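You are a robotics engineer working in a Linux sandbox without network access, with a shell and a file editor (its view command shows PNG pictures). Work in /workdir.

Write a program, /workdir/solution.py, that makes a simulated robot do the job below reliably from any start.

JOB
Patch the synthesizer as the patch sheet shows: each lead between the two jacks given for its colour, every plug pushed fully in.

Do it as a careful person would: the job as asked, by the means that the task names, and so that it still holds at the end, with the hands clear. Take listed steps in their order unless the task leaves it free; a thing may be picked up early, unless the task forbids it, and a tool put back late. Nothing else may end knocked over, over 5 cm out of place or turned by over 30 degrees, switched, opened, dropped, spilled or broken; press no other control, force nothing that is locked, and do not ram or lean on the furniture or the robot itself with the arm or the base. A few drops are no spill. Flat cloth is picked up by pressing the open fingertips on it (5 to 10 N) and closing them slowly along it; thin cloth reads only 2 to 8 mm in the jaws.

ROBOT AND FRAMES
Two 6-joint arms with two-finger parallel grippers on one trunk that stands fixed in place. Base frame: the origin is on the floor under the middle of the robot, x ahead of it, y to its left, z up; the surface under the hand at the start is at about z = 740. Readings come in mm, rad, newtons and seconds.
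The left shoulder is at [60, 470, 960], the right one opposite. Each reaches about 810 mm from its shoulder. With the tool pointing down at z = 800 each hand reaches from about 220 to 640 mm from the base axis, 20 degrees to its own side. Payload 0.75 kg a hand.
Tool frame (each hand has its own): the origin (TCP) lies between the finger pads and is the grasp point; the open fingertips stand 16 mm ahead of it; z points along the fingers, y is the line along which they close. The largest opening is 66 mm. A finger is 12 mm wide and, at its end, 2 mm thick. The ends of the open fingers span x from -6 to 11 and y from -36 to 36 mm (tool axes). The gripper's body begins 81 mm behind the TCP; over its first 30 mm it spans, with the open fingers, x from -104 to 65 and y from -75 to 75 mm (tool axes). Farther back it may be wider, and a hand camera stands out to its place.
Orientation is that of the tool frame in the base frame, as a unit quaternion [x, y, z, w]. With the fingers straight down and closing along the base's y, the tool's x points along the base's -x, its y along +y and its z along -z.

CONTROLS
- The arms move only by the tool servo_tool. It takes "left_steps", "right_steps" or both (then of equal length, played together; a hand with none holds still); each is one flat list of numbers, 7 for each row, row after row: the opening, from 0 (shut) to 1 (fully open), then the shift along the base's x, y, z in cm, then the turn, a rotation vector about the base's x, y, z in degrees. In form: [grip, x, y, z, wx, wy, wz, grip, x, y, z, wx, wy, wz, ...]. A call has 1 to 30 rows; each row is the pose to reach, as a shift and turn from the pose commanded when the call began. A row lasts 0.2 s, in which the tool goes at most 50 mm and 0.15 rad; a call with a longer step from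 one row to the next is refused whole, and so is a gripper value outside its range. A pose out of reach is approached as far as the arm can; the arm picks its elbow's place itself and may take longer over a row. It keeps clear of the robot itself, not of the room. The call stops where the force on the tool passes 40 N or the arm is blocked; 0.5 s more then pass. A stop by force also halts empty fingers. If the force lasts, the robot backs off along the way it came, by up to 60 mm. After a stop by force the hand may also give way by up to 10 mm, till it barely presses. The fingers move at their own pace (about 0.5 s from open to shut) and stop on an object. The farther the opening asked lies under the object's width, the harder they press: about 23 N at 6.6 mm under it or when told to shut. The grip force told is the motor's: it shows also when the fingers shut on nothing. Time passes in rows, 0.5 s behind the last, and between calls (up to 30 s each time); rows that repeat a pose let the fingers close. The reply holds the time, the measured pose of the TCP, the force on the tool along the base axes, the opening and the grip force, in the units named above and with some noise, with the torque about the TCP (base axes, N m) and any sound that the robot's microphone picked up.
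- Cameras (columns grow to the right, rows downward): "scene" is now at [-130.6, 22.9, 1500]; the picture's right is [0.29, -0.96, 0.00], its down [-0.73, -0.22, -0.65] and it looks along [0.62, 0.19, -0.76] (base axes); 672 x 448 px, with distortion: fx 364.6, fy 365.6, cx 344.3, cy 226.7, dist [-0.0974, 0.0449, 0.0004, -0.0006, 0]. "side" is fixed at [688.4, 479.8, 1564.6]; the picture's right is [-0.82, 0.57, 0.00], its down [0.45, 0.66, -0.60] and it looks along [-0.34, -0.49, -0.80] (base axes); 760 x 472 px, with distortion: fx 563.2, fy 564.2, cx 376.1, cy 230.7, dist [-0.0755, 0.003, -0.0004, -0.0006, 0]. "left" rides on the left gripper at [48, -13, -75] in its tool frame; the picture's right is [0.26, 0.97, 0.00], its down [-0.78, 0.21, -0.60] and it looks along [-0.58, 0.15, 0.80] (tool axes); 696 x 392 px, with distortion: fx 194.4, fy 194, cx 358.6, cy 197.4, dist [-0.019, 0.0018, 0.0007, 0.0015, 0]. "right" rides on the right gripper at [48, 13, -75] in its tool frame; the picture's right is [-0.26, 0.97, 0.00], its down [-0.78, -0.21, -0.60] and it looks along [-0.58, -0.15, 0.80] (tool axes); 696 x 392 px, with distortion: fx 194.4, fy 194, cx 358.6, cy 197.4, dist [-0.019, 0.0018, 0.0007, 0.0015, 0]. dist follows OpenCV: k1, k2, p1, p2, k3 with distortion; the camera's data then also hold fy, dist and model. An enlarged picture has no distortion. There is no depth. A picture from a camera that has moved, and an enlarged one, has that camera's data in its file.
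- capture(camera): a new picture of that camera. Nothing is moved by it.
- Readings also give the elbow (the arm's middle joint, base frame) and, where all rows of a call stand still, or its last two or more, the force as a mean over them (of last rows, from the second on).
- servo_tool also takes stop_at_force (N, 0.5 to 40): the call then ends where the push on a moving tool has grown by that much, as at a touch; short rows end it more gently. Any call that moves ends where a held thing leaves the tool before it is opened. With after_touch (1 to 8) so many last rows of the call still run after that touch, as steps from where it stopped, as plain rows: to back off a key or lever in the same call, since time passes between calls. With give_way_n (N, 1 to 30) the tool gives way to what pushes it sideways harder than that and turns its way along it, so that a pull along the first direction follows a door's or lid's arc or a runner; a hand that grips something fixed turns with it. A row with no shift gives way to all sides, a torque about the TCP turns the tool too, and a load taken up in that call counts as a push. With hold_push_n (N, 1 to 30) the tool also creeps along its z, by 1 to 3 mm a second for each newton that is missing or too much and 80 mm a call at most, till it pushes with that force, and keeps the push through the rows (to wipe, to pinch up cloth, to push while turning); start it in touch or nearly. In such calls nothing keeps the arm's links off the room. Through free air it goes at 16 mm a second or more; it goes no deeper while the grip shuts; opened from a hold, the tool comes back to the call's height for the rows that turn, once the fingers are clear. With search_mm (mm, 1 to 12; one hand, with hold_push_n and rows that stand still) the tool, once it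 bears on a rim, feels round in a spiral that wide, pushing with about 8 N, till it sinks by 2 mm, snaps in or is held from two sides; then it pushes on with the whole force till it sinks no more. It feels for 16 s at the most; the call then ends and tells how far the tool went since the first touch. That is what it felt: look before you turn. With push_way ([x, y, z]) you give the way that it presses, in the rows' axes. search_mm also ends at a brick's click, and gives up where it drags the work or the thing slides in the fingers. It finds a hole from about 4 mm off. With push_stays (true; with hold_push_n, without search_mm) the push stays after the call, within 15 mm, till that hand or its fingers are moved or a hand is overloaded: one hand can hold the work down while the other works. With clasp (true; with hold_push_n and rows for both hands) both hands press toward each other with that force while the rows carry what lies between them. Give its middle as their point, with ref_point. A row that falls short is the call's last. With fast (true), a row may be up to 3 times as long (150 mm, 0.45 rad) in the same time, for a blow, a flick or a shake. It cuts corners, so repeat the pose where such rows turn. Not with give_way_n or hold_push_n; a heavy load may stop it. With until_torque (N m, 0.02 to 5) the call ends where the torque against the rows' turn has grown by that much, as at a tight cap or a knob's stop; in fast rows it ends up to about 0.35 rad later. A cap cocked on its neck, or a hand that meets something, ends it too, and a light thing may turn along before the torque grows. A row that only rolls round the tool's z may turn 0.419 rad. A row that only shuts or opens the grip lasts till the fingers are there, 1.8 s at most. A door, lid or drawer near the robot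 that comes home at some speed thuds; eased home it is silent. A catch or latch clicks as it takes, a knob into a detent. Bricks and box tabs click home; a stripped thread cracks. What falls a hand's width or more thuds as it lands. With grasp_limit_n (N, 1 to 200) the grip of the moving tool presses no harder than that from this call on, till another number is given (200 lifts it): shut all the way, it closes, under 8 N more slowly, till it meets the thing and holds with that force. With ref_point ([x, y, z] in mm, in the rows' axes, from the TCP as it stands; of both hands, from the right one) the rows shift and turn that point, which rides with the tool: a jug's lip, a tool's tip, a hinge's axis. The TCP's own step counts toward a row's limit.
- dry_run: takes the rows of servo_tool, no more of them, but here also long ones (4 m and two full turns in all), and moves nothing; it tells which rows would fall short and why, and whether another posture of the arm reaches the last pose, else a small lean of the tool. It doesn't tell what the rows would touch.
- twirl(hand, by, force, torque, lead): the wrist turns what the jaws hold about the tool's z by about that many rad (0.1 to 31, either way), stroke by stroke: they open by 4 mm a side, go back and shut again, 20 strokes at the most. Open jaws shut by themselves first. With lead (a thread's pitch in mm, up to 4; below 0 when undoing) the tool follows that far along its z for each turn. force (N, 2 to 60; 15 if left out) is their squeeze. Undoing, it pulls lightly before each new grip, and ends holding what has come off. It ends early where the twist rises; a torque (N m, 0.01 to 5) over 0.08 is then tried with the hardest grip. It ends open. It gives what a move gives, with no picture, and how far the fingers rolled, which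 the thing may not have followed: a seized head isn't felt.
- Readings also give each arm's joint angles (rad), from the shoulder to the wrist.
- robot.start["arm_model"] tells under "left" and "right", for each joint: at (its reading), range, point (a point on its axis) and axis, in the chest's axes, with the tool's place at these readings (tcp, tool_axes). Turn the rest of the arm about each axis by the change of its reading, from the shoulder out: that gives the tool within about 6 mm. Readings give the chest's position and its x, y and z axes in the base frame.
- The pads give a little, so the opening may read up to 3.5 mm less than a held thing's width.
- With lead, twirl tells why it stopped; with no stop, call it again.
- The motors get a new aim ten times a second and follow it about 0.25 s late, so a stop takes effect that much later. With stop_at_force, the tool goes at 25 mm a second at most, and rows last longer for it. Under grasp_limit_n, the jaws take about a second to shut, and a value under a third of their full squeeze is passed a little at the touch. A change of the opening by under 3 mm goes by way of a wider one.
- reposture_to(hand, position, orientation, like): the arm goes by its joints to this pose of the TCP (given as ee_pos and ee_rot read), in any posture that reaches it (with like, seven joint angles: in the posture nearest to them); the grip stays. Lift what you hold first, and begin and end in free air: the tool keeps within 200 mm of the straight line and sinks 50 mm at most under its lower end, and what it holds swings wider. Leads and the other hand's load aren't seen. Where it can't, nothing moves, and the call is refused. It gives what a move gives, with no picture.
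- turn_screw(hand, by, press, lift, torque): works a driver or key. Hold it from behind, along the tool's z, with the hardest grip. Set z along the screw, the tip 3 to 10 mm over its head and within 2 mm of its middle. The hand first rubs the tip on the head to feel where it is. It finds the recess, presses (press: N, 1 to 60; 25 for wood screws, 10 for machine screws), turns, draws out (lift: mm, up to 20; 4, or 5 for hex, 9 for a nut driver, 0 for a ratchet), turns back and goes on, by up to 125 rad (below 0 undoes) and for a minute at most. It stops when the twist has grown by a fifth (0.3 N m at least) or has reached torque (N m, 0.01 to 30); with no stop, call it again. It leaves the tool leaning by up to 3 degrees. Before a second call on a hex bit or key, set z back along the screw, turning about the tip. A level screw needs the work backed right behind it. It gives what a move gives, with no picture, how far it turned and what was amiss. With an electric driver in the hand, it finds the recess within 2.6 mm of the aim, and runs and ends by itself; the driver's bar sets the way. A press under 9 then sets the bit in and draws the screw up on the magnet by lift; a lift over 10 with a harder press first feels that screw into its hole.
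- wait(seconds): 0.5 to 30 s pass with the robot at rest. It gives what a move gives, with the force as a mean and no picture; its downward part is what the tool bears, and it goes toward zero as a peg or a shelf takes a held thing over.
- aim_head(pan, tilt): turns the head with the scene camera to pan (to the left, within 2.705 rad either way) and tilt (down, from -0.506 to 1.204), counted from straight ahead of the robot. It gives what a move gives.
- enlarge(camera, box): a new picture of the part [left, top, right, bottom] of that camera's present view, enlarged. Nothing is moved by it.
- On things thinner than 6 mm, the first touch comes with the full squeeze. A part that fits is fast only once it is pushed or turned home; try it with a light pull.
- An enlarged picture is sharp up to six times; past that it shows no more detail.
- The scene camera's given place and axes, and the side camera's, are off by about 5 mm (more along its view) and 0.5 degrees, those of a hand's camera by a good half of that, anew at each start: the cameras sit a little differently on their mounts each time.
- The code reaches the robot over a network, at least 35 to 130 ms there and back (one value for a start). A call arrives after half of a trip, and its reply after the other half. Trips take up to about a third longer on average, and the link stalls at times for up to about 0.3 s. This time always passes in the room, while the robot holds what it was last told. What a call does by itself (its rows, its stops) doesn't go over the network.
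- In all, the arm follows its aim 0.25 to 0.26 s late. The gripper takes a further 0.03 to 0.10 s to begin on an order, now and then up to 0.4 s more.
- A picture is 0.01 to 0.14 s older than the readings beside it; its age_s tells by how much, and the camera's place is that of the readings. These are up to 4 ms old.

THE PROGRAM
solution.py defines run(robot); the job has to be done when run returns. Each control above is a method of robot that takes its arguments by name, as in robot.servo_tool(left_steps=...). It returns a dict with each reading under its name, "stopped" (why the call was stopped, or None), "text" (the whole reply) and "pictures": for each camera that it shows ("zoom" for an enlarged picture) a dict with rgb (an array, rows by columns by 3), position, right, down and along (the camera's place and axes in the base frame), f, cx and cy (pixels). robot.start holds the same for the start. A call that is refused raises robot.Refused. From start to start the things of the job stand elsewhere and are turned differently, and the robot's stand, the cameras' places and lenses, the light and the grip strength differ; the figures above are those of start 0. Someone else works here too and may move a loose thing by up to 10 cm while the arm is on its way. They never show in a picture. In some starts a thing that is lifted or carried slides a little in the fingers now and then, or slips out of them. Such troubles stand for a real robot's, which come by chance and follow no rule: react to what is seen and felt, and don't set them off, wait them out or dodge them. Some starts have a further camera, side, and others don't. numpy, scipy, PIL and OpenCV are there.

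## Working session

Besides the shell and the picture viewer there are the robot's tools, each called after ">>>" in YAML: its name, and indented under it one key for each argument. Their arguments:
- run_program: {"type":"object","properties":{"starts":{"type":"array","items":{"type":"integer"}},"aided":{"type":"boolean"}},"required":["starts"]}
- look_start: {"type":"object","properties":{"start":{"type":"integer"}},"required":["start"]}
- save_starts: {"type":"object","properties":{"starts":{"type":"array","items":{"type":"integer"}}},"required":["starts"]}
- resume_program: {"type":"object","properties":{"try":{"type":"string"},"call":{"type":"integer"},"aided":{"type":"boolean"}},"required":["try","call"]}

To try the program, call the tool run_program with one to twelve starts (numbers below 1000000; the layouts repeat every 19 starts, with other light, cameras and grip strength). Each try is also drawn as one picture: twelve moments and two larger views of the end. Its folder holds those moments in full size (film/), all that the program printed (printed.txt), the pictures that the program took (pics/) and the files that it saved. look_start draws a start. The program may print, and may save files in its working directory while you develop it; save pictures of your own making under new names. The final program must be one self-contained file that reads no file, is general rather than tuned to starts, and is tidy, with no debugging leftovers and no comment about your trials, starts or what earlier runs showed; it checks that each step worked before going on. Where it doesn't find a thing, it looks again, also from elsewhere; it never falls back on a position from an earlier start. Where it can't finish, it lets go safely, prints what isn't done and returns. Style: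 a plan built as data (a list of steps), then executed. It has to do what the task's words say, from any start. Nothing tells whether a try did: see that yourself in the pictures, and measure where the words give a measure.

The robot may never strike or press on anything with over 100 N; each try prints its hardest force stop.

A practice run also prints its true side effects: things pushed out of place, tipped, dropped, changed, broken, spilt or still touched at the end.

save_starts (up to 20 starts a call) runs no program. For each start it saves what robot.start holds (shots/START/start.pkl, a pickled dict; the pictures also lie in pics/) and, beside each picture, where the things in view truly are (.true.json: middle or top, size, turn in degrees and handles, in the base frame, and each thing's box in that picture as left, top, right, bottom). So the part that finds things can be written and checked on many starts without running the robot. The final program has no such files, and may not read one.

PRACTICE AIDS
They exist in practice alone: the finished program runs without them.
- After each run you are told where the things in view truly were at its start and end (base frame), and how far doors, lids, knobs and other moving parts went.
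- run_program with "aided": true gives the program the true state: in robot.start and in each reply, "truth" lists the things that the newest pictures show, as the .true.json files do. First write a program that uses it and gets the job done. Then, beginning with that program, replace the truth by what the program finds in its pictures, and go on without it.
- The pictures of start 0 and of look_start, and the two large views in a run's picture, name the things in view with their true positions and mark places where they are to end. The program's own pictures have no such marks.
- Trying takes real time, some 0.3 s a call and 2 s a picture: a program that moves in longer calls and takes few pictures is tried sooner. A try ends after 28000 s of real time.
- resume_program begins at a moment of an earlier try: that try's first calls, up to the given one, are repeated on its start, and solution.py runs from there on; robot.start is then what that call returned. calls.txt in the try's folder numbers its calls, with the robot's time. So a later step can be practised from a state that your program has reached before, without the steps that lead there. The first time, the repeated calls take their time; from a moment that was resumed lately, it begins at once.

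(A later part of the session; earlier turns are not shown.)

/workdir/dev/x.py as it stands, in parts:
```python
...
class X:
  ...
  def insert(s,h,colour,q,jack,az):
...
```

View /workdir/runs/044_start220/film.png

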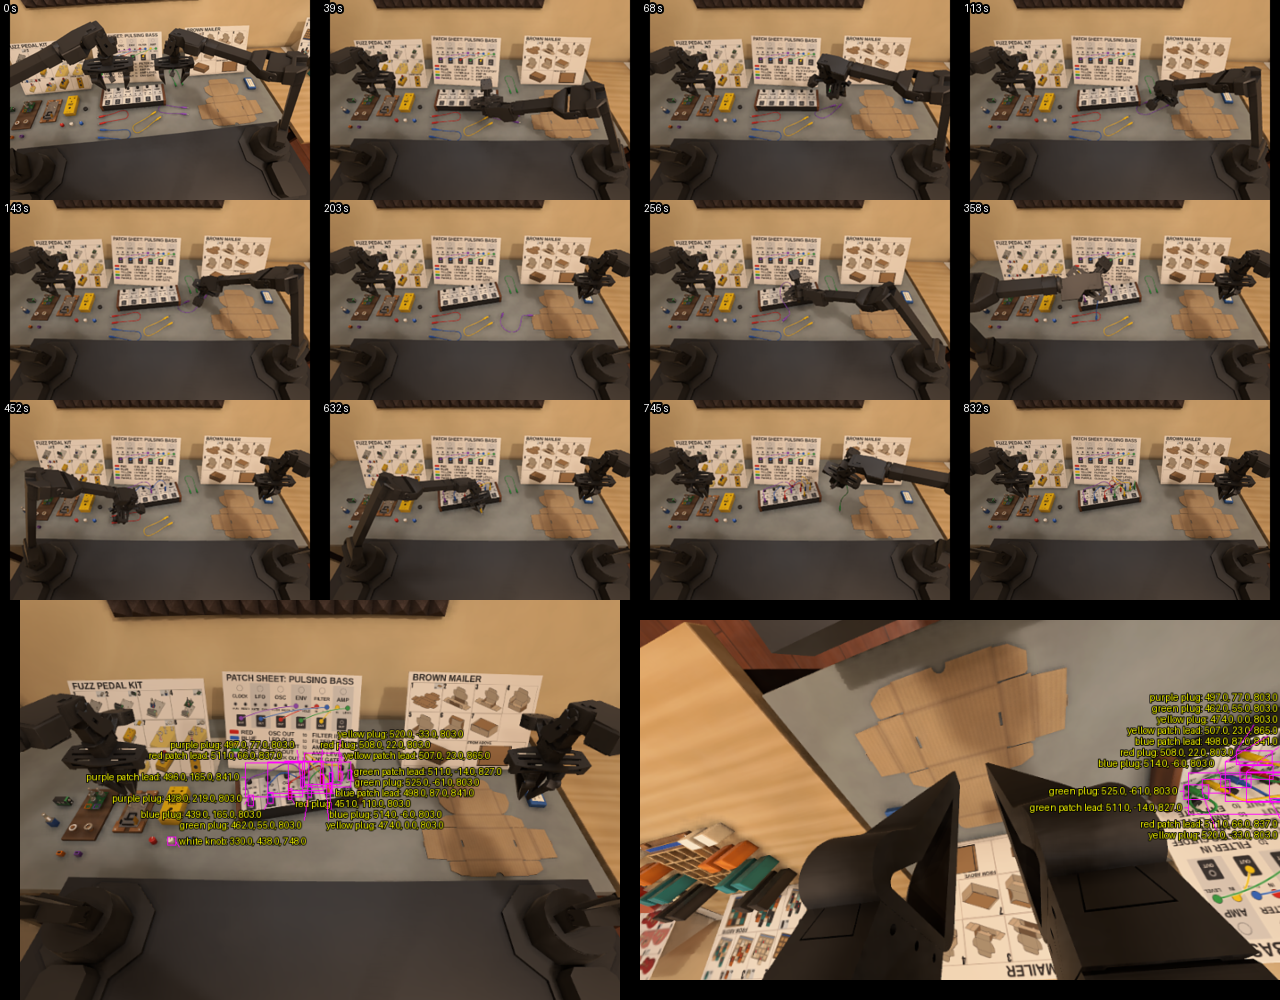

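```bash
cd /workdir && awk '{printf "%s:%s:%s ", $1,$2,substr($4,1,3)} END{print ""}' runs/044_start220/calls.txt | cut -d' ' -f1-125; ls runs/044_start220/pics | grep png | head -70 | tr '\n' ' '; ls runs/044_start220/film; cat src/65_pick.py
```

```text
1:3.1:ser 2:4.0:rep 3:6.8:ser 4:7.7:rep 5:8.9:aim 6:9.1:cap 7:9.2:enl 8:10.1:enl 9:10.8:enl 10:10.9:enl 11:15.5:ser 12:15.6:enl 13:20.3:ser 14:21.4:ser 15:22.4:ser 16:23.5:ser 17:24.5:ser 18:25.6:ser 19:29.4:ser 20:34.0:ser 21:34.1:enl 22:38.9:ser 23:40.0:ser 24:41.1:ser 25:42.1:ser 26:43.2:ser 27:44.2:ser 28:48.3:ser 29:48.4:enl 30:49.1:enl 31:55.0:ser 32:55.1:enl 33:57.3:ser 34:57.5:enl 35:59.7:ser 36:59.8:enl 37:61.4:ser 38:62.9:ser 39:64.5:ser 40:64.7:enl 41:67.6:ser 42:69.1:ser 43:72.6:ser 44:73.4:rep 45:73.6:enl 46:75.0:enl 47:75.7:enl 48:82.8:ser 49:83.0:enl 50:85.1:ser 51:85.2:enl 52:87.6:ser 53:87.8:enl 54:89.4:ser 55:90.8:ser 56:92.5:ser 57:92.6:enl 58:96.4:ser 59:97.9:ser 60:103.1:ser 61:104.0:rep 62:104.1:enl 63:105.6:enl 64:106.4:enl 65:112.9:ser 66:113.0:enl 67:115.1:ser 68:115.2:enl 69:117.4:ser 70:117.5:enl 71:119.2:ser 72:120.6:ser 73:122.2:ser 74:122.4:enl 75:125.4:ser 76:126.8:ser 77:131.7:ser 78:132.5:rep 79:132.7:enl 80:134.1:enl 81:134.9:enl 82:142.5:ser 83:142.6:enl 84:144.7:ser 85:144.8:enl 86:147.1:ser 87:147.2:enl 88:148.8:ser 89:150.3:ser 90:151.9:ser 91:152.1:enl 92:158.5:ser 93:164.5:ser 94:164.7:enl 95:165.4:enl 96:167.2:enl 97:173.1:ser 98:173.2:enl 99:180.6:ser 100:186.8:ser 101:189.1:ser 102:191.4:ser 103:193.0:ser 104:194.1:ser 105:195.1:ser 106:196.2:ser 107:197.2:ser 108:198.2:ser 109:202.7:ser 110:202.8:enl 111:204.2:enl 112:205.0:enl 113:205.8:enl 114:213.4:ser 115:213.5:enl 116:215.6:ser 117:215.7:enl 118:217.7:ser 119:217.8:enl 120:219.5:ser 121:220.9:ser 122:222.6:ser 123:222.7:enl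 124:229.2:ser 125:235.0:ser
000_left.png 000_right.png 000_scene.png 000_side.png 007_scene.png 008_zoom.png 009_zoom.png 010_zoom.png 011_zoom.png 014_zoom.png 025_zoom.png 035_zoom.png 036_zoom.png 039_zoom.png 041_zoom.png 043_zoom.png 048_zoom.png 055_zoom.png 056_zoom.png 057_zoom.png 060_zoom.png 062_zoom.png 064_zoom.png 069_zoom.png 076_zoom.png 077_zoom.png 078_zoom.png 081_zoom.png 083_zoom.png 085_zoom.png 090_zoom.png 096_zoom.png 097_zoom.png 099_zoom.png 102_zoom.png 104_zoom.png 106_zoom.png 111_zoom.png 115_zoom.png 116_zoom.png 117_zoom.png 120_zoom.png 135_zoom.png 136_zoom.png 137_zoom.png 138_zoom.png 141_zoom.png 143_zoom.png 145_zoom.png 149_zoom.png 153_zoom.png 154_zoom.png 155_zoom.png 158_zoom.png 193_zoom.png 194_zoom.png 196_zoom.png 197_zoom.png 199_zoom.png 201_zoom.png 203_zoom.png 208_zoom.png 210_zoom.png 212_zoom.png 231_zoom.png 232_zoom.png 234_zoom.png 236_zoom.png 238_zoom.png 240_zoom.png 00_0s.png
01_39s.png
02_68s.png
03_113s.png
04_143s.png
05_203s.png
06_256s.png
07_358s.png
08_452s.png
09_632s.png
10_745s.png
11_832s.png
# ---------------------------------------------------------------- picking a plug up

def spot_plug(hand, colour, plug, far):
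    """Where the hand's camera shows a resting plug to be, by the hand's own readings."""
    guess = plug.moved(hand.pose.inv())
    sight = Sight(hand, colour, guess.middle, 2.2 if far else 3)
    seen = sight.search(guess, 30) if far else sight.plug(guess)
    if seen is None:
        raise Setback(f"the {colour} plug is not where it was")
    hand.raw = seen #DEV
    log(' found', (sight.tempered(seen, guess, 0.4).middle - guess.middle) @ hand.pose.R.T, describe(seen.moved(hand.pose)), round(seen.misfit, 2)) if far else None #DEV
    return sight.tempered(seen, guess, 0.4 if far else 1).moved(hand.pose)


class Approach:
    """Brings the open fingers round a resting plug, looking after each move.

    tilts holds the sets of tilts to choose another grasp from, the preferred set first.
    """

    def __init__(self, hand, bench, colour, plug, grasp, tilts):
        self.hand, self.bench, self.colour, self.grasp, self.tilts = hand, bench, colour, grasp, tilts
        self.planned = self.found = plug
        self.floor = -np.inf

    def levelled(self, middle):
        """A plug like the found one, round a middle; one that lies nearly flat is taken to lie flat."""
        way = unit(self.found.way * [1, 1, self.found.way[2] < -0.2])
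        return Plug(middle + way * BODY / 2, way)

    def pose(self, back):
        return grasp_pose(self.grasp.held, self.grasp.side, self.levelled(self.found.middle), back)

    def look(self, far=False):
        found = spot_plug(self.hand, self.colour, self.found, far)
        ray = found.middle - self.hand.pose(self.hand.mount.t)
        self.found = found.moved(Pose(t=ray / ray[2] * max(self.floor - found.middle[2], 0)))

    def grasp_stands(self):
        """Chooses the grasp anew if the plug lies otherwise than planned. Returns whether the hand is turned for it."""
        hand, planned = self.hand, self.planned
        shift = (self.found.middle - planned.middle) * [1, 1, 0]
        astray = np.linalg.norm(shift) > 16 or min(hand.chain.ease(self.pose(back)) for back in (0, 20)) < 0.4
        way = self.levelled(planned.middle).way
        if astray or angle_between(way, planned.way) > 10:
            rise = resting_height(way) - resting_height(planned.way)
            self.planned = self.levelled(planned.middle + astray * shift + rise * UP)
            grasps = (best_grasp(hand, self.bench, self.planned, tilts, near=hand.pose) for tilts in self.tilts)
            self.grasp = next(filter(None, grasps), None)
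            if self.grasp is None:
                raise Setback(f"the {hand.name} hand has no room at the {self.colour} plug")
            log(' regrasp', astray, describe(self.planned), round(tilt_of(self.grasp.held)), self.grasp.side, round(self.grasp.cost, 1), round(hand.pose.turn_to(self.pose(0)))) #DEV
        return hand.pose.turn_to(self.pose(0)) < 22

    def step(self, backs, limits):
        """Moves on toward the plug and looks. Returns the miss as a share of its limits: aside, deep and along."""
        hand, held = self.hand, self.grasp.held
        hand.move(*map(self.pose, backs), pace=4 + backs[-1] / 4)
        if backs[-1] == 0 and hand.touches():
            self.floor = min(hand.pose(held.middle)[2] + 0.5, self.found.middle[2] + 6)
        self.look()
        target = self.pose(backs[-1])
        miss = (hand.pose.inv()(target(held.middle)) - held.middle) @ axes(held.way, ACROSS)
        log(' back', backs[-1], 'miss', miss, 'tilt', round(tilt_of(hand.raw), 1), round(np.degrees(hand.raw.way[1]), 1), 'fit', round(hand.raw.misfit, 2), 'F', hand.force, 'z', round(self.found.middle[2], 1)) #DEV
        return max(*np.abs(miss) / limits, hand.pose.turn_to(target) / 9)

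    def draw_near(self):
        hand, hover = self.hand, self.pose(60)
        hand.grip = LOOK_OPENING
        hand.travel(hand.raised(hover, hover.t[2] + 90), hover)
        self.look(far=True)
        miss = np.inf
        for allowed in (1, 1, 1, 1, 2, 2, 2, 2):
            if not self.grasp_stands():
                hand.travel(hand.raised(hand.pose, self.pose(45).t[2]), self.pose(55), pace=15)
                self.look(far=True)
                miss = np.inf
            elif miss < allowed and hand.pose.turn_to(self.pose(0)) < 9 * allowed:
                return
            else:
                hand.grip = PICK_OPENING
                miss = self.step([20], [3, 6, 5])
        raise Setback(f"the fingers do not come to rest over the {self.colour} plug")

    def run(self):
        """Returns the plug between the fingers, in the tool's axes."""
        hand, backs = self.hand, [13, 0]
        self.draw_near()
        for allowed in (1, 1, 1.4, 2, 2):
            if self.step(backs, [3, 2.8, 2]) < allowed:
                hand.ease_off()
                return self.found.moved(hand.pose.inv())
            backs = [7, 0] if hand.touches() else [0]
        raise Setback(f"the fingers do not come to rest round the {self.colour} plug")


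def pick(hand, bench, colour, plug, grasp, tilts):
    """Grasps a plug under the hand camera's eye and lifts it. Returns it in the tool's axes."""
    seen = Approach(hand, bench, colour, plug, grasp, tilts).run()
    hand.set_grip(0)
    log(' closed', hand.opening, hand.force) #DEV
    if not hand.holds_plug():
        raise Setback(f"the fingers did not close on the {colour} plug alone")
    return lift_plug(hand, colour, Plug(seen.shoulder * [1, 0, 1], seen.way * [1, 0, 1]))


def swivel(hand, colour, held, poses):
    """Presses the held plug on the table through some poses, the fingers loose. Returns it as it is held then."""
    hand.travel(hand.raised(hand.pose, PANEL_Z + 70), hand.raised(poses[0], TABLE_Z + 90), pace=20)
    hand.move(poses[0].shifted(3 * UP), pace=10)
    hand.grip = hand.opening - 1.5
    for pose in poses[1:]:
        hand.press(pose, GRIP_POINT, -5 * UP)
        log('  swivel', hand.pose.t - pose.t, round(hand.pose.turn_to(pose), 1), hand.opening, hand.reading('grip_force'), hand.force) #DEV
    hand.set_grip(0)
    return lift_plug(hand, colour, swivelled(held))


def rake(hand, colour, plug, raking):
    """Draws a plug that can't be grasped into the open."""
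    hand.grip = RELEASE_OPENING
    hand.travel(hand.raised(raking.over, raking.over.t[2] + 90), raking.over)
    shift = (spot_plug(hand, colour, plug, far=True).middle - plug.middle) * [1, 1, 0]
    hand.set_grip(0)
    hand.move(raking.start.toward(raking.over, 0.3).shifted(shift))
    for pose in (raking.start, raking.end):
        hand.press(pose.shifted(shift), FINGERTIPS, -3 * UP)
        log('  rake', hand.pose.t - pose.t - shift, hand.force) #DEV
    hand.move(hand.pose.shifted(20 * UP))


def lift_plug(hand, colour, held):
    hand.lift(20)
    hand.move(hand.raised(hand.pose, hand.pose.t[2] + 30), pace=10)
    return check_held(hand, colour, held)


def check_held(hand, colour, held, sight=None):
    """The held plug, as known so far and as the hand's camera shows it now.

    One that has swung out of sight is taken to be held the other way round.
    """
    if not hand.holds_plug():
        raise Setback(f"the {colour} plug slipped out of the fingers")
    sight = sight or Sight(hand, colour, held.middle, 3)
    seen, unmoved = sight.plug(held), sight.fit(held, [0.01, 0.3, 0.3, 0.3, 0.01])
    if unmoved.misfit == np.inf and (seen is None or seen.misfit > 0.4):
        log(' held SWUNG') #DEV
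        return held_plug(180)
    if seen is None:
        log(' held unseen', round(unmoved.misfit, 2)) #DEV
        return held
    log(' held', seen.at(-GRIP_ALONG) - GRIP_POINT, 'tip', seen.tip, 'tilt', round(tilt_of(seen), 1), round(np.degrees(seen.way[1]), 1), 'fit', round(seen.misfit, 2), round(unmoved.misfit, 2), 'w', hand.opening) #DEV
    if seen.misfit < 0.6 * unmoved.misfit:
        return sight.tempered(seen, held)
    return sight.tempered(seen, held, 0.5) if seen.misfit < min(1.1 * unmoved.misfit, 0.3) else unmoved
```

```bash
cd /workdir && P=runs/044_start220/pics; python3 mont.py v/m220.png 3 0.75 $P/035_zoom.png $P/036_zoom.png $P/048_zoom.png $P/055_zoom.png $P/069_zoom.png $P/076_zoom.png $P/090_zoom.png $P/096_zoom.png $P/135_zoom.png; cat src/55_bench.py src/60_grasp.py | grep -v '#DEV'
```

```text
# ---------------------------------------------------------------- the bench, as the cameras show it

Loose = namedtuple("Loose", "plug crowding")


class Eye:
    """A camera that stands still for now, where the robot reads it or at a pose that is better known."""

    def __init__(self, robot, camera, pose=None):
        self.robot, self.camera = robot, camera
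        self.view = View(robot.capture(camera=camera)["pictures"][camera])
        self.view.pose = pose or self.view.pose

    def look(self, point, width):
        """A picture round a point, about this wide there."""
        zoom = self.view.size[0] / self.view.scale_at(point) / width
        view = enlarged(self.robot, self.camera, self.view.size, self.view.project(point), np.clip(zoom, 1.2, 6))
        view.pose = self.view.pose
        return view

    def tied_to(self, panel):
        """The same camera, shifted so that it sees the panel where the scene camera does."""
        seen, likeness = spot(self.view, self.view.grey, drawn_panel, PANEL_HALF + 10, [panel], PANEL_HALF + 50)
        if likeness > 0.4:
            self.view.pose = self.view.pose.shifted(panel.t - seen.t)
        return self


def hand_points(opening):
    """Points on the hand's surface, and how far each lies from the fingertips."""
    def span(a, b):
        return np.linspace(a, b, int(abs(b - a) / 14) + 2)

    points = []
    for z in np.r_[16:-30:-6, -30:-77:-12]:
        x0, x1, y0, y1 = (np.interp(z, FINGER_SECTIONS[:, 0], column) for column in FINGER_SECTIONS.T[1:])
        points += [(x, side * (y + opening / 2), z) for x, y, side in product(span(x0, x1), (y0, y1), (1, -1))]
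    for block in HAND_BLOCKS:
        points += product(*(span(*ends) for ends in block))
    points = np.array(points)
    return points, np.hypot(points[:, 0], points[:, 2] - 16)


HAND_POINTS = {opening: hand_points(opening) for opening in (0, RELEASE_OPENING, PICK_OPENING)}


def gap_to_posts(points, posts):
    """Each point's distance from the nearest upright block, given as x, y, half its width and depth, and its top."""
    posts = np.array(posts, float)[:, None]
    beyond = np.concatenate([np.abs(points[:, :2] - posts[..., :2]) - posts[..., 2:4],
                             points[:, 2:] - posts[..., 4:]], -1)
    return (np.linalg.norm(np.maximum(beyond, 0), axis=-1) + np.minimum(beyond.max(-1), 0)).min(0)


class Bench:
    """Where the synthesizer, the sheet and the leads are, which jacks hold a plug, and which of those stand proud."""

    def __init__(self, robot):
        self.robot = robot
        self.panel = self.picture = self.diagram = self.head = None
        self.overview = self.leads = self.edge = None
        self.seated, self.proud = {}, {}

    def turn_head(self, pan):
        self.robot.aim_head(pan=pan, tilt=0.9)
        self.head = Eye(self.robot, "scene")

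    def find_panel(self):
        """Finds the panel anew; the first time, it keeps a picture of it to know it by."""
        for pan in (0.0, 0.4, -0.4):
            self.turn_head(pan)
            self.panel, likeness = spot_panel(self.head.look(TABLE_MIDDLE + [0, 500 * pan, 0], 1000))
            view = self.view_panel() if likeness > 0.4 else None
            if view:
                return view
        raise Setback("the synthesizer is not in view")

    def view_panel(self):
        """Updates the panel's pose. Returns a picture whose pose is in the panel's axes, or None if it is gone."""
        view = self.head.look(self.panel.t, 440)
        camera = self.panel.inv() @ view.pose
        picture = drawn_panel(PRINT_SCALE) if self.picture is None else self.picture
        change, agree = track_panel(view, Pose(), camera, picture, np.array([5, 5, 8, 0.5, 0.5, 2]), (12, 4, 3),
                                    Colours(view.rgb).leads(margin=2))
        if agree < 12:
            return None
        self.panel = level_panel(view, change @ camera)
        view.pose = change @ camera
        if self.picture is None:
            grid = view.project(panel_grid(PRINT_SCALE)).astype(np.float32)
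            self.picture = cv2.remap(view.grey, grid, None, cv2.INTER_CUBIC)
        return view

    def find_edge(self):
        """Notes how near to the robot the table shows, along the base's x."""
        view = self.head.look(TABLE_MIDDLE, 1150)
        xs = np.arange(self.panel.t[0] - 160, 150, -2)
        strips = [[(x, y, TABLE_Z) for x in xs] for y in range(-300, 301, 20)]
        grey = np.median(sample(view.grey, view.project(strips)), 0)
        self.edge = xs[np.argmin(grey[3:] - grey[:-3])]

    def read_patch(self):
        patch = {}
        for aside, width in ((0, 700), (-150, 700), (150, 700), (0, 1000)):
            found, diagram = read_sheet(self.head.look(self.panel([aside, 220, 90]), width))
            if len(found) > len(patch):
                patch, self.diagram = found, diagram
            if len(patch) == len(HUES):
                break
        return patch

    def seat_height(self, view, colours, jack, colour):
        """How far the plug in a jack stands out above its seat, or None if it isn't there.

        A plug that is known to have gone in may be hidden by others; any other has to show clearly.
        """
        home, known = Plug(JACKS[jack], -UP), jack in self.seated
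        hidden = colours.leads(but=colour)
        spine = view.project(home.at(np.linspace(-BODY, -8, 10)))
        if sample((colours.mask(colour) | hidden & known).astype(np.float32), spine).mean() < 0.6:
            return None
        to_camera = view.pose.inv()
        plug = fit_plug(view, colours.cover(colour), home.moved(to_camera), to_camera.R[:, 1],
                        [0.02, 0.5, 4, 1, 0.1], hidden).moved(view.pose)
        if plug.misfit < 0.6 and -2 < plug.shoulder[2] < PIN:
            return plug.shoulder[2]
        return 0.0 if known else None

    def level_under(self, view, pixel):
        """The heights of what may carry a thing that shows at a pixel."""
        x, y, _ = self.panel.inv()(view.on_level(pixel, PANEL_Z + PLUG_HALF)[0])
        gap = max(abs(x) - SYNTH_HALF[0], abs(y) - SYNTH_HALF[1])
        return [PANEL_Z] * int(gap < 5) + [TABLE_Z] * int(gap > -15)

    def loose_plugs(self, eye, colour, worst, shunned):
        """The plugs of a colour that a camera shows outside the jacks, other than the shunned ones."""
        wide = eye.look(TABLE_MIDDLE, 1150)
        colours = Colours(wide.rgb)
        if eye is self.head:
            self.overview, self.leads = wide, colours.leads().astype(np.float32)
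        cover = colours.cover(colour)
        foot = 25 - DIAGRAM_RISE
        sheet = self.diagram([[-230, foot, 0], [230, foot, 0], [230, 100, 0], [-230, 100, 0]])
        cv2.fillConvexPoly(cover, np.clip(wide.project(sheet), -9999, 9999).astype(np.int32), 0)
        broad = int(24 * wide.scale_at(TABLE_MIDDLE))
        cover[cv2.dilate(cv2.blur(cover, (broad, broad)), np.ones((broad + 3,) * 2)) > 0.85] = 0
        standing = [Plug(self.panel(JACKS[jack]), -UP) for jack in self.seated if self.seated[jack] == colour]

        found, views = [], []
        for pixel, _ in plug_shapes(cover, wide.scale_at(TABLE_MIDDLE), 10):
            place = wide.on_level(pixel, TABLE_Z + 15)[0]
            if (len(found) + len(standing) >= 2 or len(views) == 4 or place[0] > self.diagram.t[0] - 60
                    or abs(place[1]) > 520 or any(view.inside(view.project(place), 70) for view in views)):
                continue
            view = eye.look(place, 290)
            views.append(view)
            found += self.plugs_in(view, colour, standing + shunned + [loose.plug for loose in found], worst)
        return sorted(found, key=lambda loose: loose.plug.misfit)[:2 - len(standing)]

    def plugs_in(self, view, colour, known, worst):
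        """The resting plugs of a colour in a close picture, other than the known ones."""
        colours = Colours(view.rgb)
        cover, hidden = colours.cover(colour), colours.leads(but=colour)
        leads = colours.leads(margin=0).astype(np.float32)
        scale = view.scale_at(view.on_level(view.size / 2, TABLE_Z + 15)[0])
        flanks = np.array(list(product([0], [-16, -13, -10, -7.5, 7.5, 10, 13, 16], range(-22, -6, 2))))
        found = []

        def is_new(pixel):
            return all(np.linalg.norm(view.project(plug.middle) - pixel) > 8 * scale
                       for plug in known + [loose.plug for loose in found])

        for pixel, way in plug_shapes(cover, scale):
            if is_new(pixel) and view.inside(pixel, 20 * scale):
                plug = min((resting_plug(view, cover, hidden, pixel, way, level)
                            for level in self.level_under(view, pixel)), key=lambda plug: plug.misfit)
                if plug.misfit < worst and plug.way[2] < 0.25 and is_new(view.project(plug.middle)):
                    frame = Pose(axes(plug.way, view.pose.t - plug.middle), plug.shoulder)
                    found.append(Loose(plug, sample(leads, view.project(frame(flanks))).mean()))
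        return found

    def litter(self, place, radius):
        """The share of the table round a place that leads cover."""
        points = panel_grid(0.5, (radius, radius)) + [*place[:2], TABLE_Z + 3]
        return sample(self.leads, self.overview.project(points)).mean()

    def tangle(self, pose, plugged):
        """A cost for the hand's body coming near the cables that arch between these jacks."""
        points, spans = HAND_POINTS[RELEASE_OPENING]
        posts = [(*place[:2], 0, 0, ARCH_HEIGHT) for a, b in product(plugged, repeat=2) if plugged[a] == plugged[b]
                 for place in np.linspace(JACKS[a], (JACKS[a] + JACKS[b]) / 2, 6)]
        gap = gap_to_posts((self.panel.inv() @ pose)(points[spans > 90]), posts).min()
        return (max(45 - gap, 0) / 15) ** 2

    def clearance(self, hand, pose, opening):
        """How much room a hand has at a pose, beyond what its errors need."""
        points, spans = HAND_POINTS[opening]
        points = pose(points)
        posts = [(0, 0, *SYNTH_HALF, 0)] + [(x, KNOB_Y, 9, 9, 16) for x in MODULE_X]
        posts += [(*JACKS[jack][:2], PLUG_HALF, PLUG_HALF, BODY + TAIL) for jack in self.seated]
        back = max(self.panel.t[0], pose.t[0]) + 40
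        gaps = np.min([gap_to_posts(self.panel.inv()(points), posts),
                       gap_to_posts(points - hand.chain.shift, ROBOT_POSTS),
                       points[:, 2] - TABLE_Z - 30 * ((spans > 80) & (np.abs(points[:, 1]) > 350)),
                       (points - [back, 0, TABLE_Z]) @ [-np.cos(SHEET_LEAN), 0, np.sin(SHEET_LEAN)]], axis=0)
        return ((gaps - np.interp(spans, [8, 50, 200], [-2.3, 4, 17])) / (0.2 + spans / 150)).min()
# ---------------------------------------------------------------- choosing grasps and stances

Grasp = namedtuple("Grasp", "cost held side")
Stance = namedtuple("Stance", "cost facing")
Raking = namedtuple("Raking", "cost over start end")

ACROSS = np.array([0.0, 1.0, 0.0])
TOWARD_CAMERA = unit([0.45, 0.0, -0.89])
HOVER = np.array([-10.0, 0.0, 24.0])
FINGERTIPS = np.array([2.7, 0.0, 16.0])
GRIP_POINT, GRIP_ALONG = np.array([1.0, 0.0, 11.8]), 15.0

# A held plug's tilt from the tool's x toward its z, in degrees. Near the usual one the hand can plug it in while its
# camera sees the jack. From farther off it can be swivelled there; held the other way round, it can only be moved.
USUAL_TILT = 35
PLUGGING_TILTS = (35, 30, 40, 45, 25)
SWIVELLING_TILTS = (*PLUGGING_TILTS, 15, 5, -5, -15, -25, 55, 65)
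MOVING_TILTS = (*SWIVELLING_TILTS, 180, 195, 210)


def held_plug(tilt=USUAL_TILT, roll=0):
    """A plug in the tool's axes, as deep between the fingertips as a table allows them when they roll round it."""
    way = np.array([np.cos(np.radians(tilt)), 0, np.sin(np.radians(tilt))])
    up = np.sign(way[0]) * np.array([way[2], 0, -way[0]])
    depth = min((corner - GRIP_POINT) @ up for corner in FINGER_EDGES[2]) + PLUG_HALF
    return Plug(GRIP_POINT + (depth - max(abs(roll) / 6, 1.5 * (tilt < 20))) * up + GRIP_ALONG * way, way)


def tilt_of(held):
    return np.degrees(np.arctan2(held.way[2], held.way[0]))


def fit_for_plugging(held, leeway=21):
    return abs(tilt_of(held) - USUAL_TILT) < leeway


def swivelled(held):
    """How a plug is about to be held once it has been swivelled."""
    return held_plug(np.clip(tilt_of(held), 23, 38))


def grasp_pose(held, side, plug, back=0.0):
    """The tool's pose with a plug where it is to be held, closing along side; or so far back from there."""
    R = axes(plug.way, side) @ axes(held.way, ACROSS).T
    return Pose(R, plug.middle + R @ (back * TOWARD_CAMERA - held.middle))


def level_side(held, plug):
    return np.sign(held.way[0]) * unit(np.cross(plug.way - [1e-3, 0, 0], UP))


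def level_pose(held, plug):
    return grasp_pose(held, level_side(held, plug), plug)


def awkwardness(hand, bench, poses, opening):
    """A cost for going to the last of these poses through the others; infinite where the hand can't."""
    ease = np.inf
    for pose in poses[::-1]:
        ease = min(ease, hand.chain.ease(pose))
        if ease < 0.7:
            return np.inf
    clearance = min(bench.clearance(hand, pose, opening) for pose in poses)
    return 3 / ease ** 2 + max(10 - clearance, 0) ** 2 / 25 if clearance > 0 else np.inf


def best_grasp(hand, bench, plug, tilts, rolls=None, near=None):
    """The easiest grasp of a plug, if need be one that is turned little from the pose near; or None."""
    flat = plug.way[2] > -0.2
    best = Grasp(np.inf, None, None)
    for tilt, roll in product(tilts, rolls or sorted(range(-18, 19, 6) if flat else range(-165, 181, 15), key=abs)):
        held = held_plug(tilt, roll * flat)
        side = rotation(np.radians(roll) * plug.way) @ level_side(held, plug)
        poses = [grasp_pose(held, side, plug, back) for back in (60, 25, 0)]
        unusual = abs(tilt - USUAL_TILT)
        cost = min((unusual / 6.5) ** 2, 6 + unusual / 30) + (side[2] / (0.12 if flat else 0.5)) ** 2
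        cost += near.turn_to(poses[0]) / 20 if near else 0
        if cost < best.cost and poses[0].R[2, 2] < -0.3:
            cost += awkwardness(hand, bench, poses, PICK_OPENING)
            best = min(best, Grasp(cost, held, side), key=lambda grasp: grasp.cost)
    return best if best.held else None


def best_raking(hand, bench, plug):
    """The easiest way to set the shut fingertips behind a plug and draw it away from the synthesizer; or None."""
    place = bench.panel.inv()(plug.middle)[:2]
    beyond = np.sign(place) * np.maximum(np.abs(place) - SYNTH_HALF, 0)
    away = bench.panel.R @ unit([*beyond - [0, 0.1], 0])
    rakings = []
    for behind, lean, sense in product((8, 5, 2), (0, 0.3, 0.55, 0.7), (1, -1)):
        R = axes(-UP - lean * away, sense * np.cross(UP, away))
        start = Pose(R, plug.middle - behind * away - 3 * UP - R @ FINGERTIPS)
        poses = [start.shifted(40 * UP + 15 * away), start, start.shifted(50 * away)]
        rakings.append(Raking(8 - behind + awkwardness(hand, bench, poses, 0), *poses))
    best = min(rakings, key=lambda raking: raking.cost)
    return best if best.cost < np.inf else None


def upright(held, tip):
    """The tool's pose, facing along x, with its plug pointing down and the plug's tip at a place."""
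    R = axes(-UP, [1, 0, 0]) @ axes(held.way, UP).T
    return Pose(R, tip - R @ held.tip)


def jack_axes(jack, facing):
    return Pose(rotation(facing * UP), JACKS[jack])


def best_stance(hand, bench, held, colour, jack):
    """The easiest way to face a jack with a held plug, as an angle in the panel's axes; or None."""
    held, stances = held if fit_for_plugging(held) else swivelled(held), []
    for aside in range(-70, 71, 5):
        frame = bench.panel @ jack_axes(jack, np.radians(90 + aside))
        poses = [frame @ upright(held, tip) for tip in (HOVER, -PIN * UP)]
        cost = (aside / 35) ** 2 + awkwardness(hand, bench, poses, RELEASE_OPENING)
        if cost < np.inf:
            cost += bench.tangle(poses[-1], {**bench.seated, jack: colour})
        stances.append(Stance(cost, np.radians(90 + aside)))
    return min(stances) if min(stances).cost < np.inf else None


def laying_start(pose, held):
    """Where a hanging lead has to begin, so that it is laid out behind its plug on the way to a pose."""
    return pose.shifted(-150 * pose.R @ held.way + 285 * UP)


def best_place(bench, anchor, cost_of):
    """The best place for a plug to lie, by what its lead would come to lie on and by a further cost; or None.

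    anchor is where the lead's other end is plugged in, if it is.
    """
    places = []
    for x, y, angle in product(range(-350, 351, 50), range(-210, -119, 30), np.radians(range(0, 360, 30))):
        plug = Plug([x, y, TABLE_Z + PLUG_HALF - PANEL_Z], heading(angle)).moved(bench.panel)
        cost = 40 * bench.litter(plug.middle, 35) + 15 * bench.litter(plug.at(-110), 60)
        if anchor is None:
            cost += max(y + 140, y - 220 * np.sin(angle) + 140, 0) / 15
            cost += max(bench.edge + 115 - plug.at([0, -220])[:, 0].min(), 0) ** 2 / 200
        else:
            away = (plug.shoulder - anchor) * [1, 1, 0]
            cost += ((np.linalg.norm(away) - 135) / 20) ** 2 + (angle_between(away, plug.way) / 25) ** 2
        places.append((cost, plug))
    best = (np.inf, None)
    for cost, plug in sorted(places, key=lambda place: place[0]):
        if cost < best[0]:
            best = min(best, (cost + cost_of(plug), plug), key=lambda place: place[0])
    return best[1]


def best_swivelling(hand, bench, held, anchor):
    """The poses through which the hand leans back, as far as it can, with a held plug flat on the table; or None."""
    first, last = (tilt_of(held), 40) if tilt_of(held) < USUAL_TILT else (30, 30)
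    helds = [held_plug(tilt) for tilt in np.linspace(first, last, int((last - first) / 14) + 2)]

    def cost_of(plug):
        poses = [level_pose(helds[end], plug).shifted(rise * UP) for end, rise in product((0, -1), (80, 3))]
        return awkwardness(hand, bench, poses, RELEASE_OPENING)

    place = best_place(bench, anchor, cost_of)
    return place and [level_pose(each, place) for each in helds]


def best_laying(hand, bench, held, anchor, takers):
    """The pose in which to lay a held plug down so that one of the takers can grasp it for plugging, or None.

    The plug of an anchored lead is leant on its pin, and may fall flat.
    """
    def resting(plug):
        return plug if anchor is None else Plug(plug.shoulder + 6 * UP, plug.way - 0.7 * UP)

    def regrasping(plug):
        grasps = [best_grasp(taker, bench, plug, [35, 25, 5, -15], [0]) for taker in takers]
        return min([grasp.cost for grasp in grasps if grasp] + [20])

    def cost_of(plug):
        pose = level_pose(held, resting(plug))
        cost = awkwardness(hand, bench, [pose.shifted(80 * UP), pose.shifted(6 * UP)], PICK_OPENING)
        return cost + regrasping(plug) + regrasping(resting(plug)) if cost < np.inf else cost

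    place = best_place(bench, anchor, cost_of)
    return place and level_pose(held, resting(place)).shifted(3 * UP)
```

View /workdir/v/m220.png

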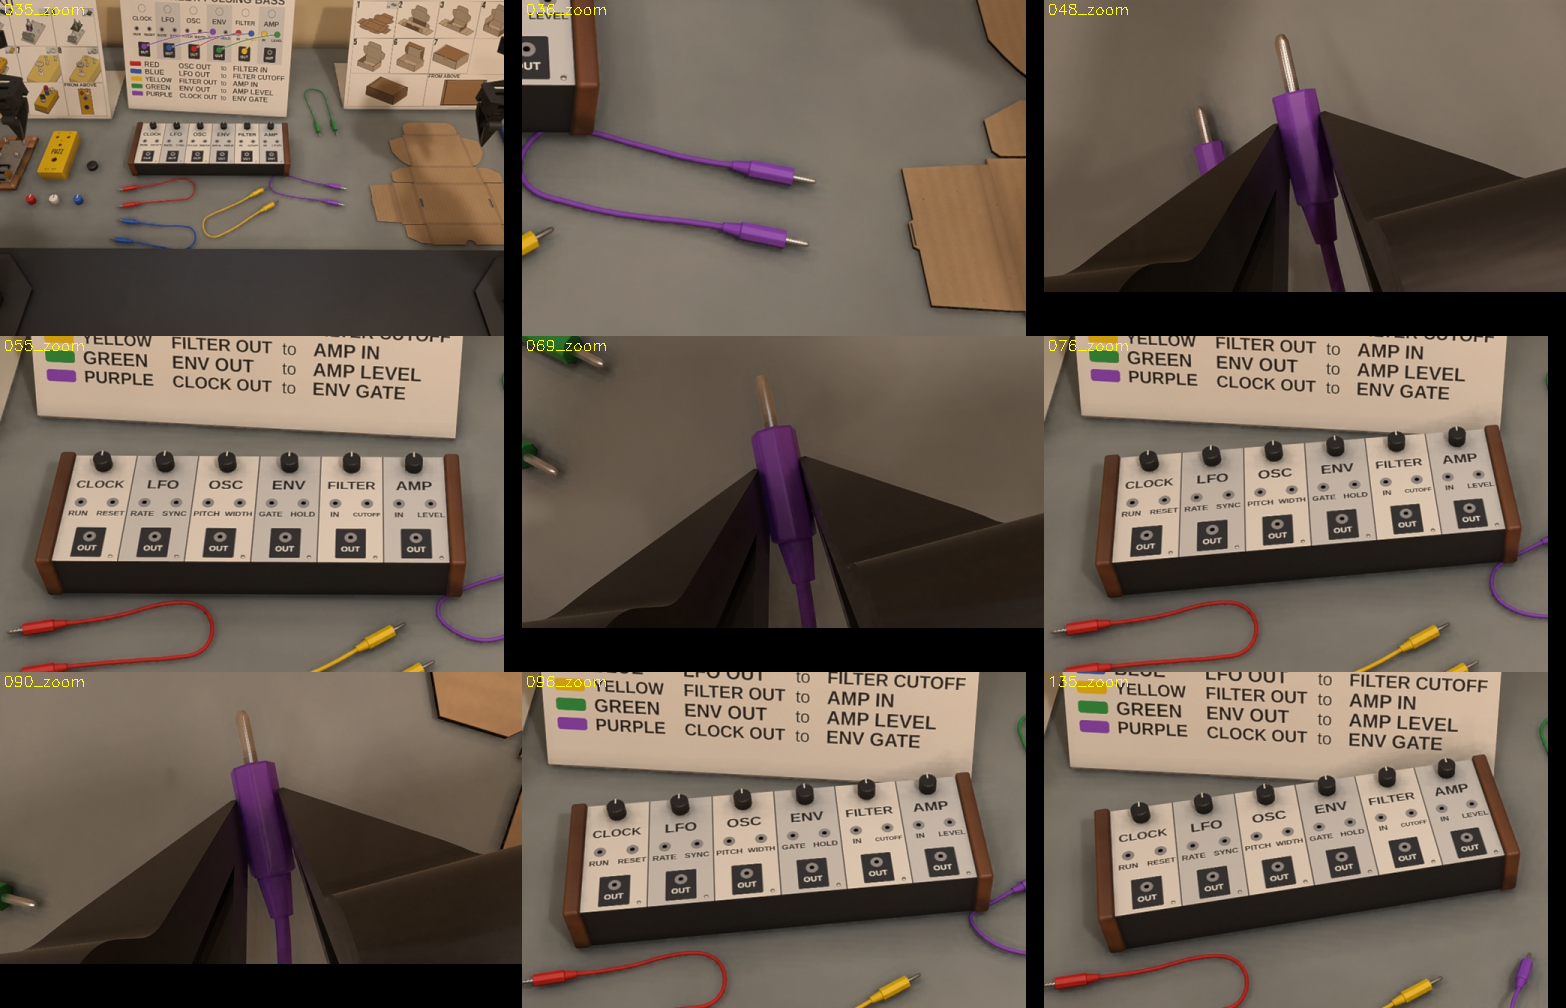

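```bash
cd /workdir && python3 mont.py v/mtrap.png 2 1.1 runs/044_start213/pics/009_zoom.png runs/044_start216/pics/009_zoom.png runs/044_start220/pics/009_zoom.png runs/044_start221/pics/009_zoom.png; cat dev/wrap.py; cat src/00_head.py | grep -v '#DEV'
```

```text
import pickle, time as _time, traceback
np.set_printoptions(precision=1,suppress=True,linewidth=200,legacy='1.25') if np.__version__>='2' else np.set_printoptions(precision=1,suppress=True,linewidth=200)
_out=open('out.txt','w'); _R=[]
CAP,SETBACKS=760,12
class Cap(BaseException): pass
_print=print
def print(*a): _print(_R[0].n,'PRINT',*a,file=_out,flush=True)
def log(*a):
    _print(_R[0].n,*a,file=_out,flush=True)
    _R[0].setbacks+=str(a[0]).startswith('SETBACK')
class Logged:
    def __init__(s,r): s.r=r; s.start=r.start; s.n=0; s.setbacks=0; s.log=[]; s.truth={}; s.aims=[]
    def __getattr__(s,name):
        f=getattr(s.r,name)
        if name=='Refused': return f
        def g(**k):
            if s.n>=CAP or s.setbacks>=SETBACKS: raise Cap()
            s.n+=1; r=f(**k)
            for c,p in r['pictures'].items():
                cv2.imwrite(f'c{s.n:03d}.jpg',p['rgb'][...,::-1],[cv2.IMWRITE_JPEG_QUALITY,90])
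            for c in HUES:
                ts=[t for t in r.get('truth') or [] if t['name']==c+' plug']
                if ts and r['pictures']: s.truth[c]=ts
            s.log.append((s.n,name,k,{a:b for a,b in r.items() if a!='pictures'}))
            extra=[l for l in r['text'].split('\n') if not l.startswith(('left_','right_','time','chest','head','left joints','right joints','taken','stops so far')) and 'times; it has' not in l]
            if extra: log('   ',name,extra)
            return r
        return g
    def save(s): pickle.dump(s.log,open('log.pkl','wb')); pickle.dump(s.aims,open('aims.pkl','wb'))
def truth(c): return ' '.join(f"T{np.array(t['centre']).astype(int)}h{(t['yaw']+270)%360-180:.0f}d{90-t['tilt']}" for t in _R[0].truth.get(c,[]))
_T0=_time.time()
def clock(): return f"real {_time.time()-_T0:.0f} robot {[l[3]['time'] for l in _R[0].log if 'time' in l[3]][-1]} at {_time.strftime('%H:%M:%S')}"
def describe(p): return f"h{np.degrees(np.arctan2(p.way[1],p.way[0])):.0f}d{-np.degrees(np.arcsin(p.way[2])):.0f}"
def snapshot(p):
    r=_R[0]
    if 'side' in r.start['pictures']:
        v=View(r.start['pictures']['side']); enlarged(r,'side',v.size,v.project(p.bench.panel([0,-80,0])),1.8)
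    else: p.bench.head.look(p.bench.panel([0,-80,0]),700)
_run=run
def run(robot):
    robot=Logged(robot); _R.append(robot); t=_time.time()
    pickle.dump(robot.start,open('start.pkl','wb'))
    try: _run(robot)
    except Cap: log('CAPPED')
    except Exception: log(traceback.format_exc()); raise
    finally: log('END real',round(_time.time()-t),'cpu',round(_time.process_time())); robot.save()
"""Patches the synthesizer as its patch sheet shows. Lengths are in mm."""

from collections import namedtuple
from itertools import cycle, product

import cv2
import numpy as np
from scipy import ndimage
from scipy.spatial.transform import Rotation

PIXEL_MIDDLE = 0.5
TABLE_Z = 740.0
TABLE_MIDDLE = np.array([420.0, 0.0, TABLE_Z])

# The leads' colours: their hue, how far it may stray, and their least saturation.
HUES = {"red": (2, 14, 0.45), "yellow": (48, 14, 0.45), "green": (122, 50, 0.28), "blue": (220, 26, 0.3),
        "purple": (280, 35, 0.3)}

# A plug, along its axis from the shoulder that meets the panel.
PIN, BODY, TAIL = 14.0, 26.0, 10.0
PIN_RADIUS, BODY_RADIUS, TAIL_RADII, CABLE_RADIUS = 1.75, 5.5, (4.5, 2.8), 1.9
PLUG_HALF = 5.1

# An arching cable holds its loose plug up on the pin, about so many degrees from upright.
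USUAL_LEAN = 47.0

# The panel, seen from the front: x to the right, y to the back, from its middle.
PANEL_Z = TABLE_Z + 52.0
PANEL_HALF, SYNTH_HALF = np.array([168.0, 60.0]), (182.0, 63.0)
MODULES = [("CLOCK", "RUN", "RESET"), ("LFO", "RATE", "SYNC"), ("OSC", "PITCH", "WIDTH"),
           ("ENV", "GATE", "HOLD"), ("FILTER", "IN", "CUTOFF"), ("AMP", "IN", "LEVEL")]
MODULE_X = 56.0 * (np.arange(6) - 2.5)
JACKS = {f"{module} {name}": np.array([x + dx, y, 0.0])
         for (module, first, second), x in zip(MODULES, MODULE_X)
         for name, dx, y in ((first, -14, 4), (second, 14, 4), ("OUT", 0, -34))}
KNOB_Y = 46.0
ARCH_HEIGHT = 100.0

# The patch sheet leans back and shows the panel enlarged, this far up from its foot.
SHEET_LEAN, DIAGRAM_SCALE, DIAGRAM_RISE = np.radians(30), 1.13, 201.0

# Outline edges of one finger in the tool's axes, y counted from its gripping face.
FINGER_EDGES = np.array([[[7.4, 2.45, 16], [15.0, 17.5, -20]],
                         [[-21.1, 5.5, -40], [-1.95, 0.4, 16]],
                         [[-1.95, 0.4, 16], [7.4, 0.4, 16]]])
FULL_OPENING, LOOK_OPENING, PICK_OPENING, RELEASE_OPENING = 66.0, 44.0, 22.0, 18.0
HELD_OPENING, HELD_SLACK = 9.8, 1.6
TOUCH_FORCE, HOOKED_TORQUE = 7.0, 0.3

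# Sections of one finger (z, x from and to, y from and to) and the hand's blocks (x, y and z, each from and to).
FINGER_SECTIONS = np.array([[-77, -26, 27, 6.5, 26], [-44, -22, 26, 6, 26], [-30, -18, 17, 4.6, 21.7],
                            [16, -2, 7.4, 0.3, 2.5]])
HAND_BLOCKS = [((-26, 22), (-75, 75), (-113, -77)), ((45, 65), (-24, 24), (-95, -75)),
               ((-104, -62), (-22, 22), (-148, -95)), ((-118, -104), (-22, 22), (-148, -115)),
               ((-35, 35), (-35, 35), (-230, -113))]

# The robot's own stand and shoulders, as upright blocks: x, y, half their width and depth, and their top.
ROBOT_POSTS = [(0, 0, 180, 600, 834), (60, 470, 105, 105, 1020), (60, -470, 105, 105, 1020)]

# The arm's joints: sag and growth of the friction band (rad for each N m of load), the band itself (rad)
# and their stiffness (N m for each rad).
SAG = np.array([0, 2.9, 2.0, 9.0, 4.0, 0]) / 1000
BAND = np.array([2.4, 8.0, 6.0, 2.0, 2.5, 2.0]) / 1000
BAND_GROWTH = np.array([0, 1.6, 0, 0, 0, 0]) / 1000
STIFFNESS = np.array([150.0, 265.0, 265.0, 150.0, 150.0, 40.0])


class Setback(Exception):
    """A step did not work; the scene has to be looked at anew."""
```

View /workdir/v/mtrap.png

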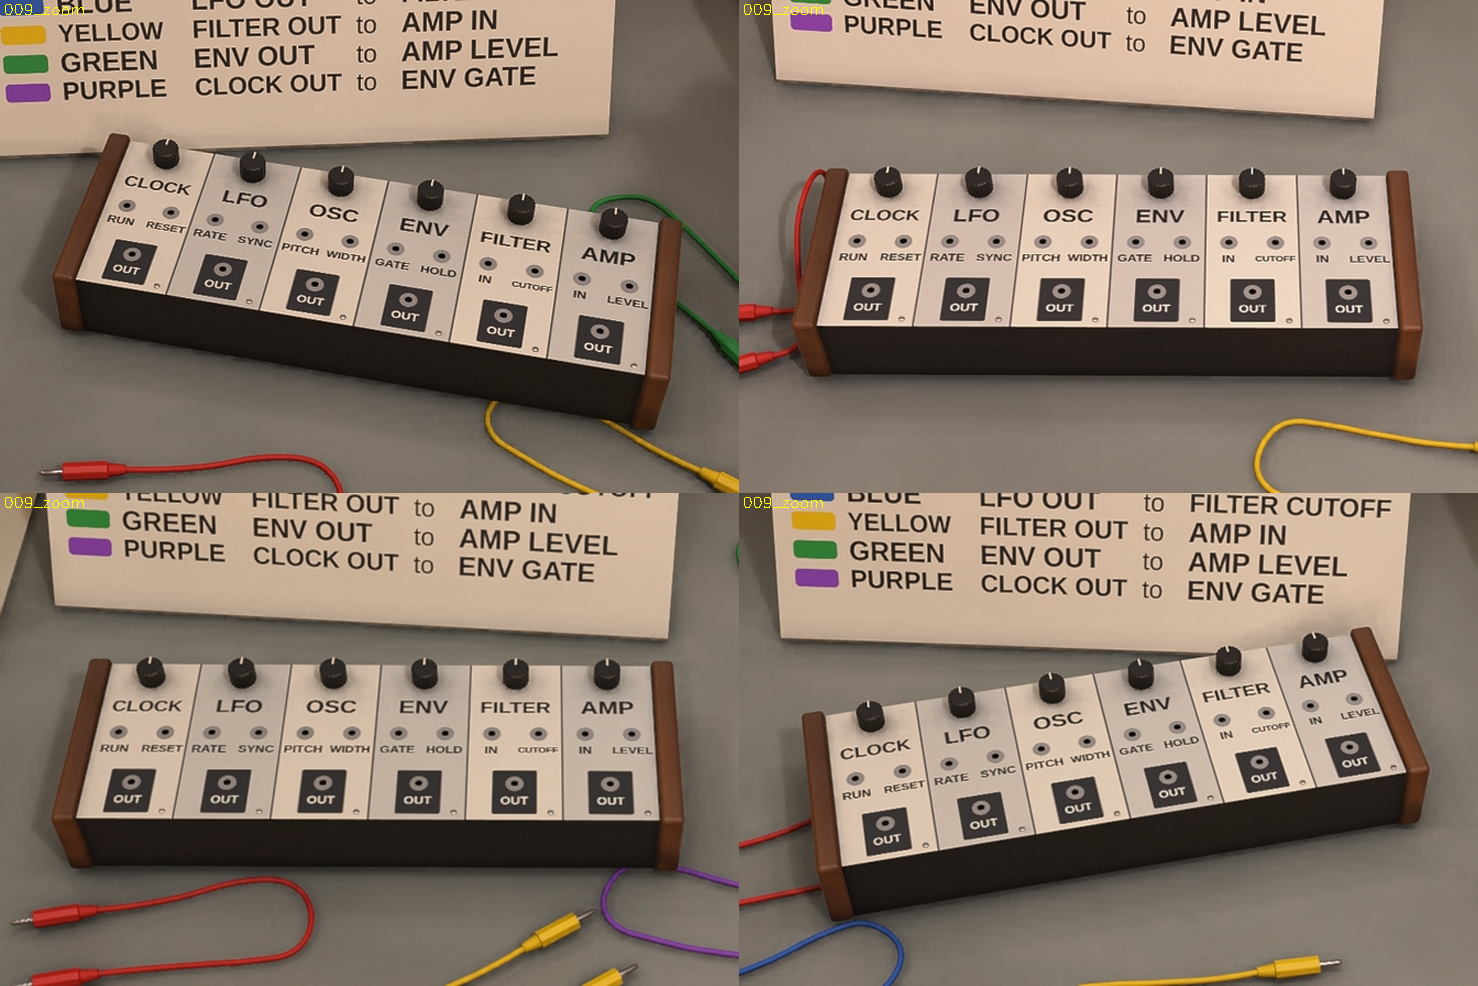

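>>> save_starts:
  starts: [213,216,220,221]

```text
shots/213: start.pkl, pics/000_scene.true.json, pics/000_right.true.json, pics/000_left.true.json, pics/000_side.true.json
shots/216: start.pkl, pics/000_scene.true.json, pics/000_right.true.json, pics/000_left.true.json, pics/000_side.true.json
shots/220: start.pkl, pics/000_scene.true.json, pics/000_right.true.json, pics/000_left.true.json, pics/000_side.true.json
shots/221: start.pkl, pics/000_scene.true.json, pics/000_right.true.json, pics/000_left.true.json, pics/000_side.true.json
```

```bash
cd /workdir && cat dev/t50.py; cat > dev/track.py <<'E'
# panel pose over a final-build run, from its review pictures; prints changes
import sys; sys.path.insert(0,'/workdir/dev')
from t50 import *
E
for s in 213 216 221; do echo $s; awk '{k=substr($4,1,1); d=$2-t; t=$2; s=s k; n[NR]=$2; if (substr(s,length(s)-6)=="sessse" || substr(s,length(s)-5)=="sessse") printf "%s:%s ", $1,$2} END{print ""}' runs/044_start$s/calls.txt; done
```

```text
import sys,glob,json
sys.path.insert(0,'/workdir/dev')
import lib
from lib import *
lib.log=lambda *a:None
P=dict(purple=("CLOCK OUT","ENV GATE"),blue=("LFO OUT","FILTER CUTOFF"),red=("OSC OUT","FILTER IN"),green=("ENV OUT","AMP LEVEL"),yellow=("FILTER OUT","AMP IN"))
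def load(f):
    d=json.load(open(f[:-3]+'json')); d['rgb']=cv2.imread(f)[...,::-1]; return View(d)
class H:
    def look(s,*a): return load(s.f)
def bench_of(R):
    fs=[f for f in sorted(glob.glob(R+'/pics/*_zoom.png'),key=lambda f:int(f.split('/')[-1].split('_')[0]))]
    b=Bench(None); b.head=H(); b.panel,_=spot_panel(load(fs[0])); b.head.f=fs[1]; b.view_panel()
    return b,fs
if __name__=='__main__':
  for R in sys.argv[1:]:
    b,fs=bench_of(R); b.panel,_=spot_panel(load(fs[-1])); b.head.f=fs[-1]; v=b.view_panel()
    b.seated={j:c for c in P for j in P[c]}; c=Colours(v.rgb)
    print(R[-12:],' '.join('%5.2f'%b.seat_height(v,c,j,b.seated[j]) for j in b.seated))
213
41:61.1 78:119.0 111:167.8 149:227.8 192:286.3 230:344.0 263:393.5 297:454.1 339:524.7 381:591.0 409:639.1 447:701.1 
216
40:62.6 81:123.0 169:255.9 206:316.1 239:366.3 264:411.9 313:496.7 403:624.8 439:685.7 474:738.5 500:786.7 551:898.4 
221
40:60.1 77:118.5 110:164.3 150:222.1 184:268.6 236:362.2 240:379.5 275:423.6 315:478.5 352:536.2 385:583.0 411:630.6 447:688.4 
```

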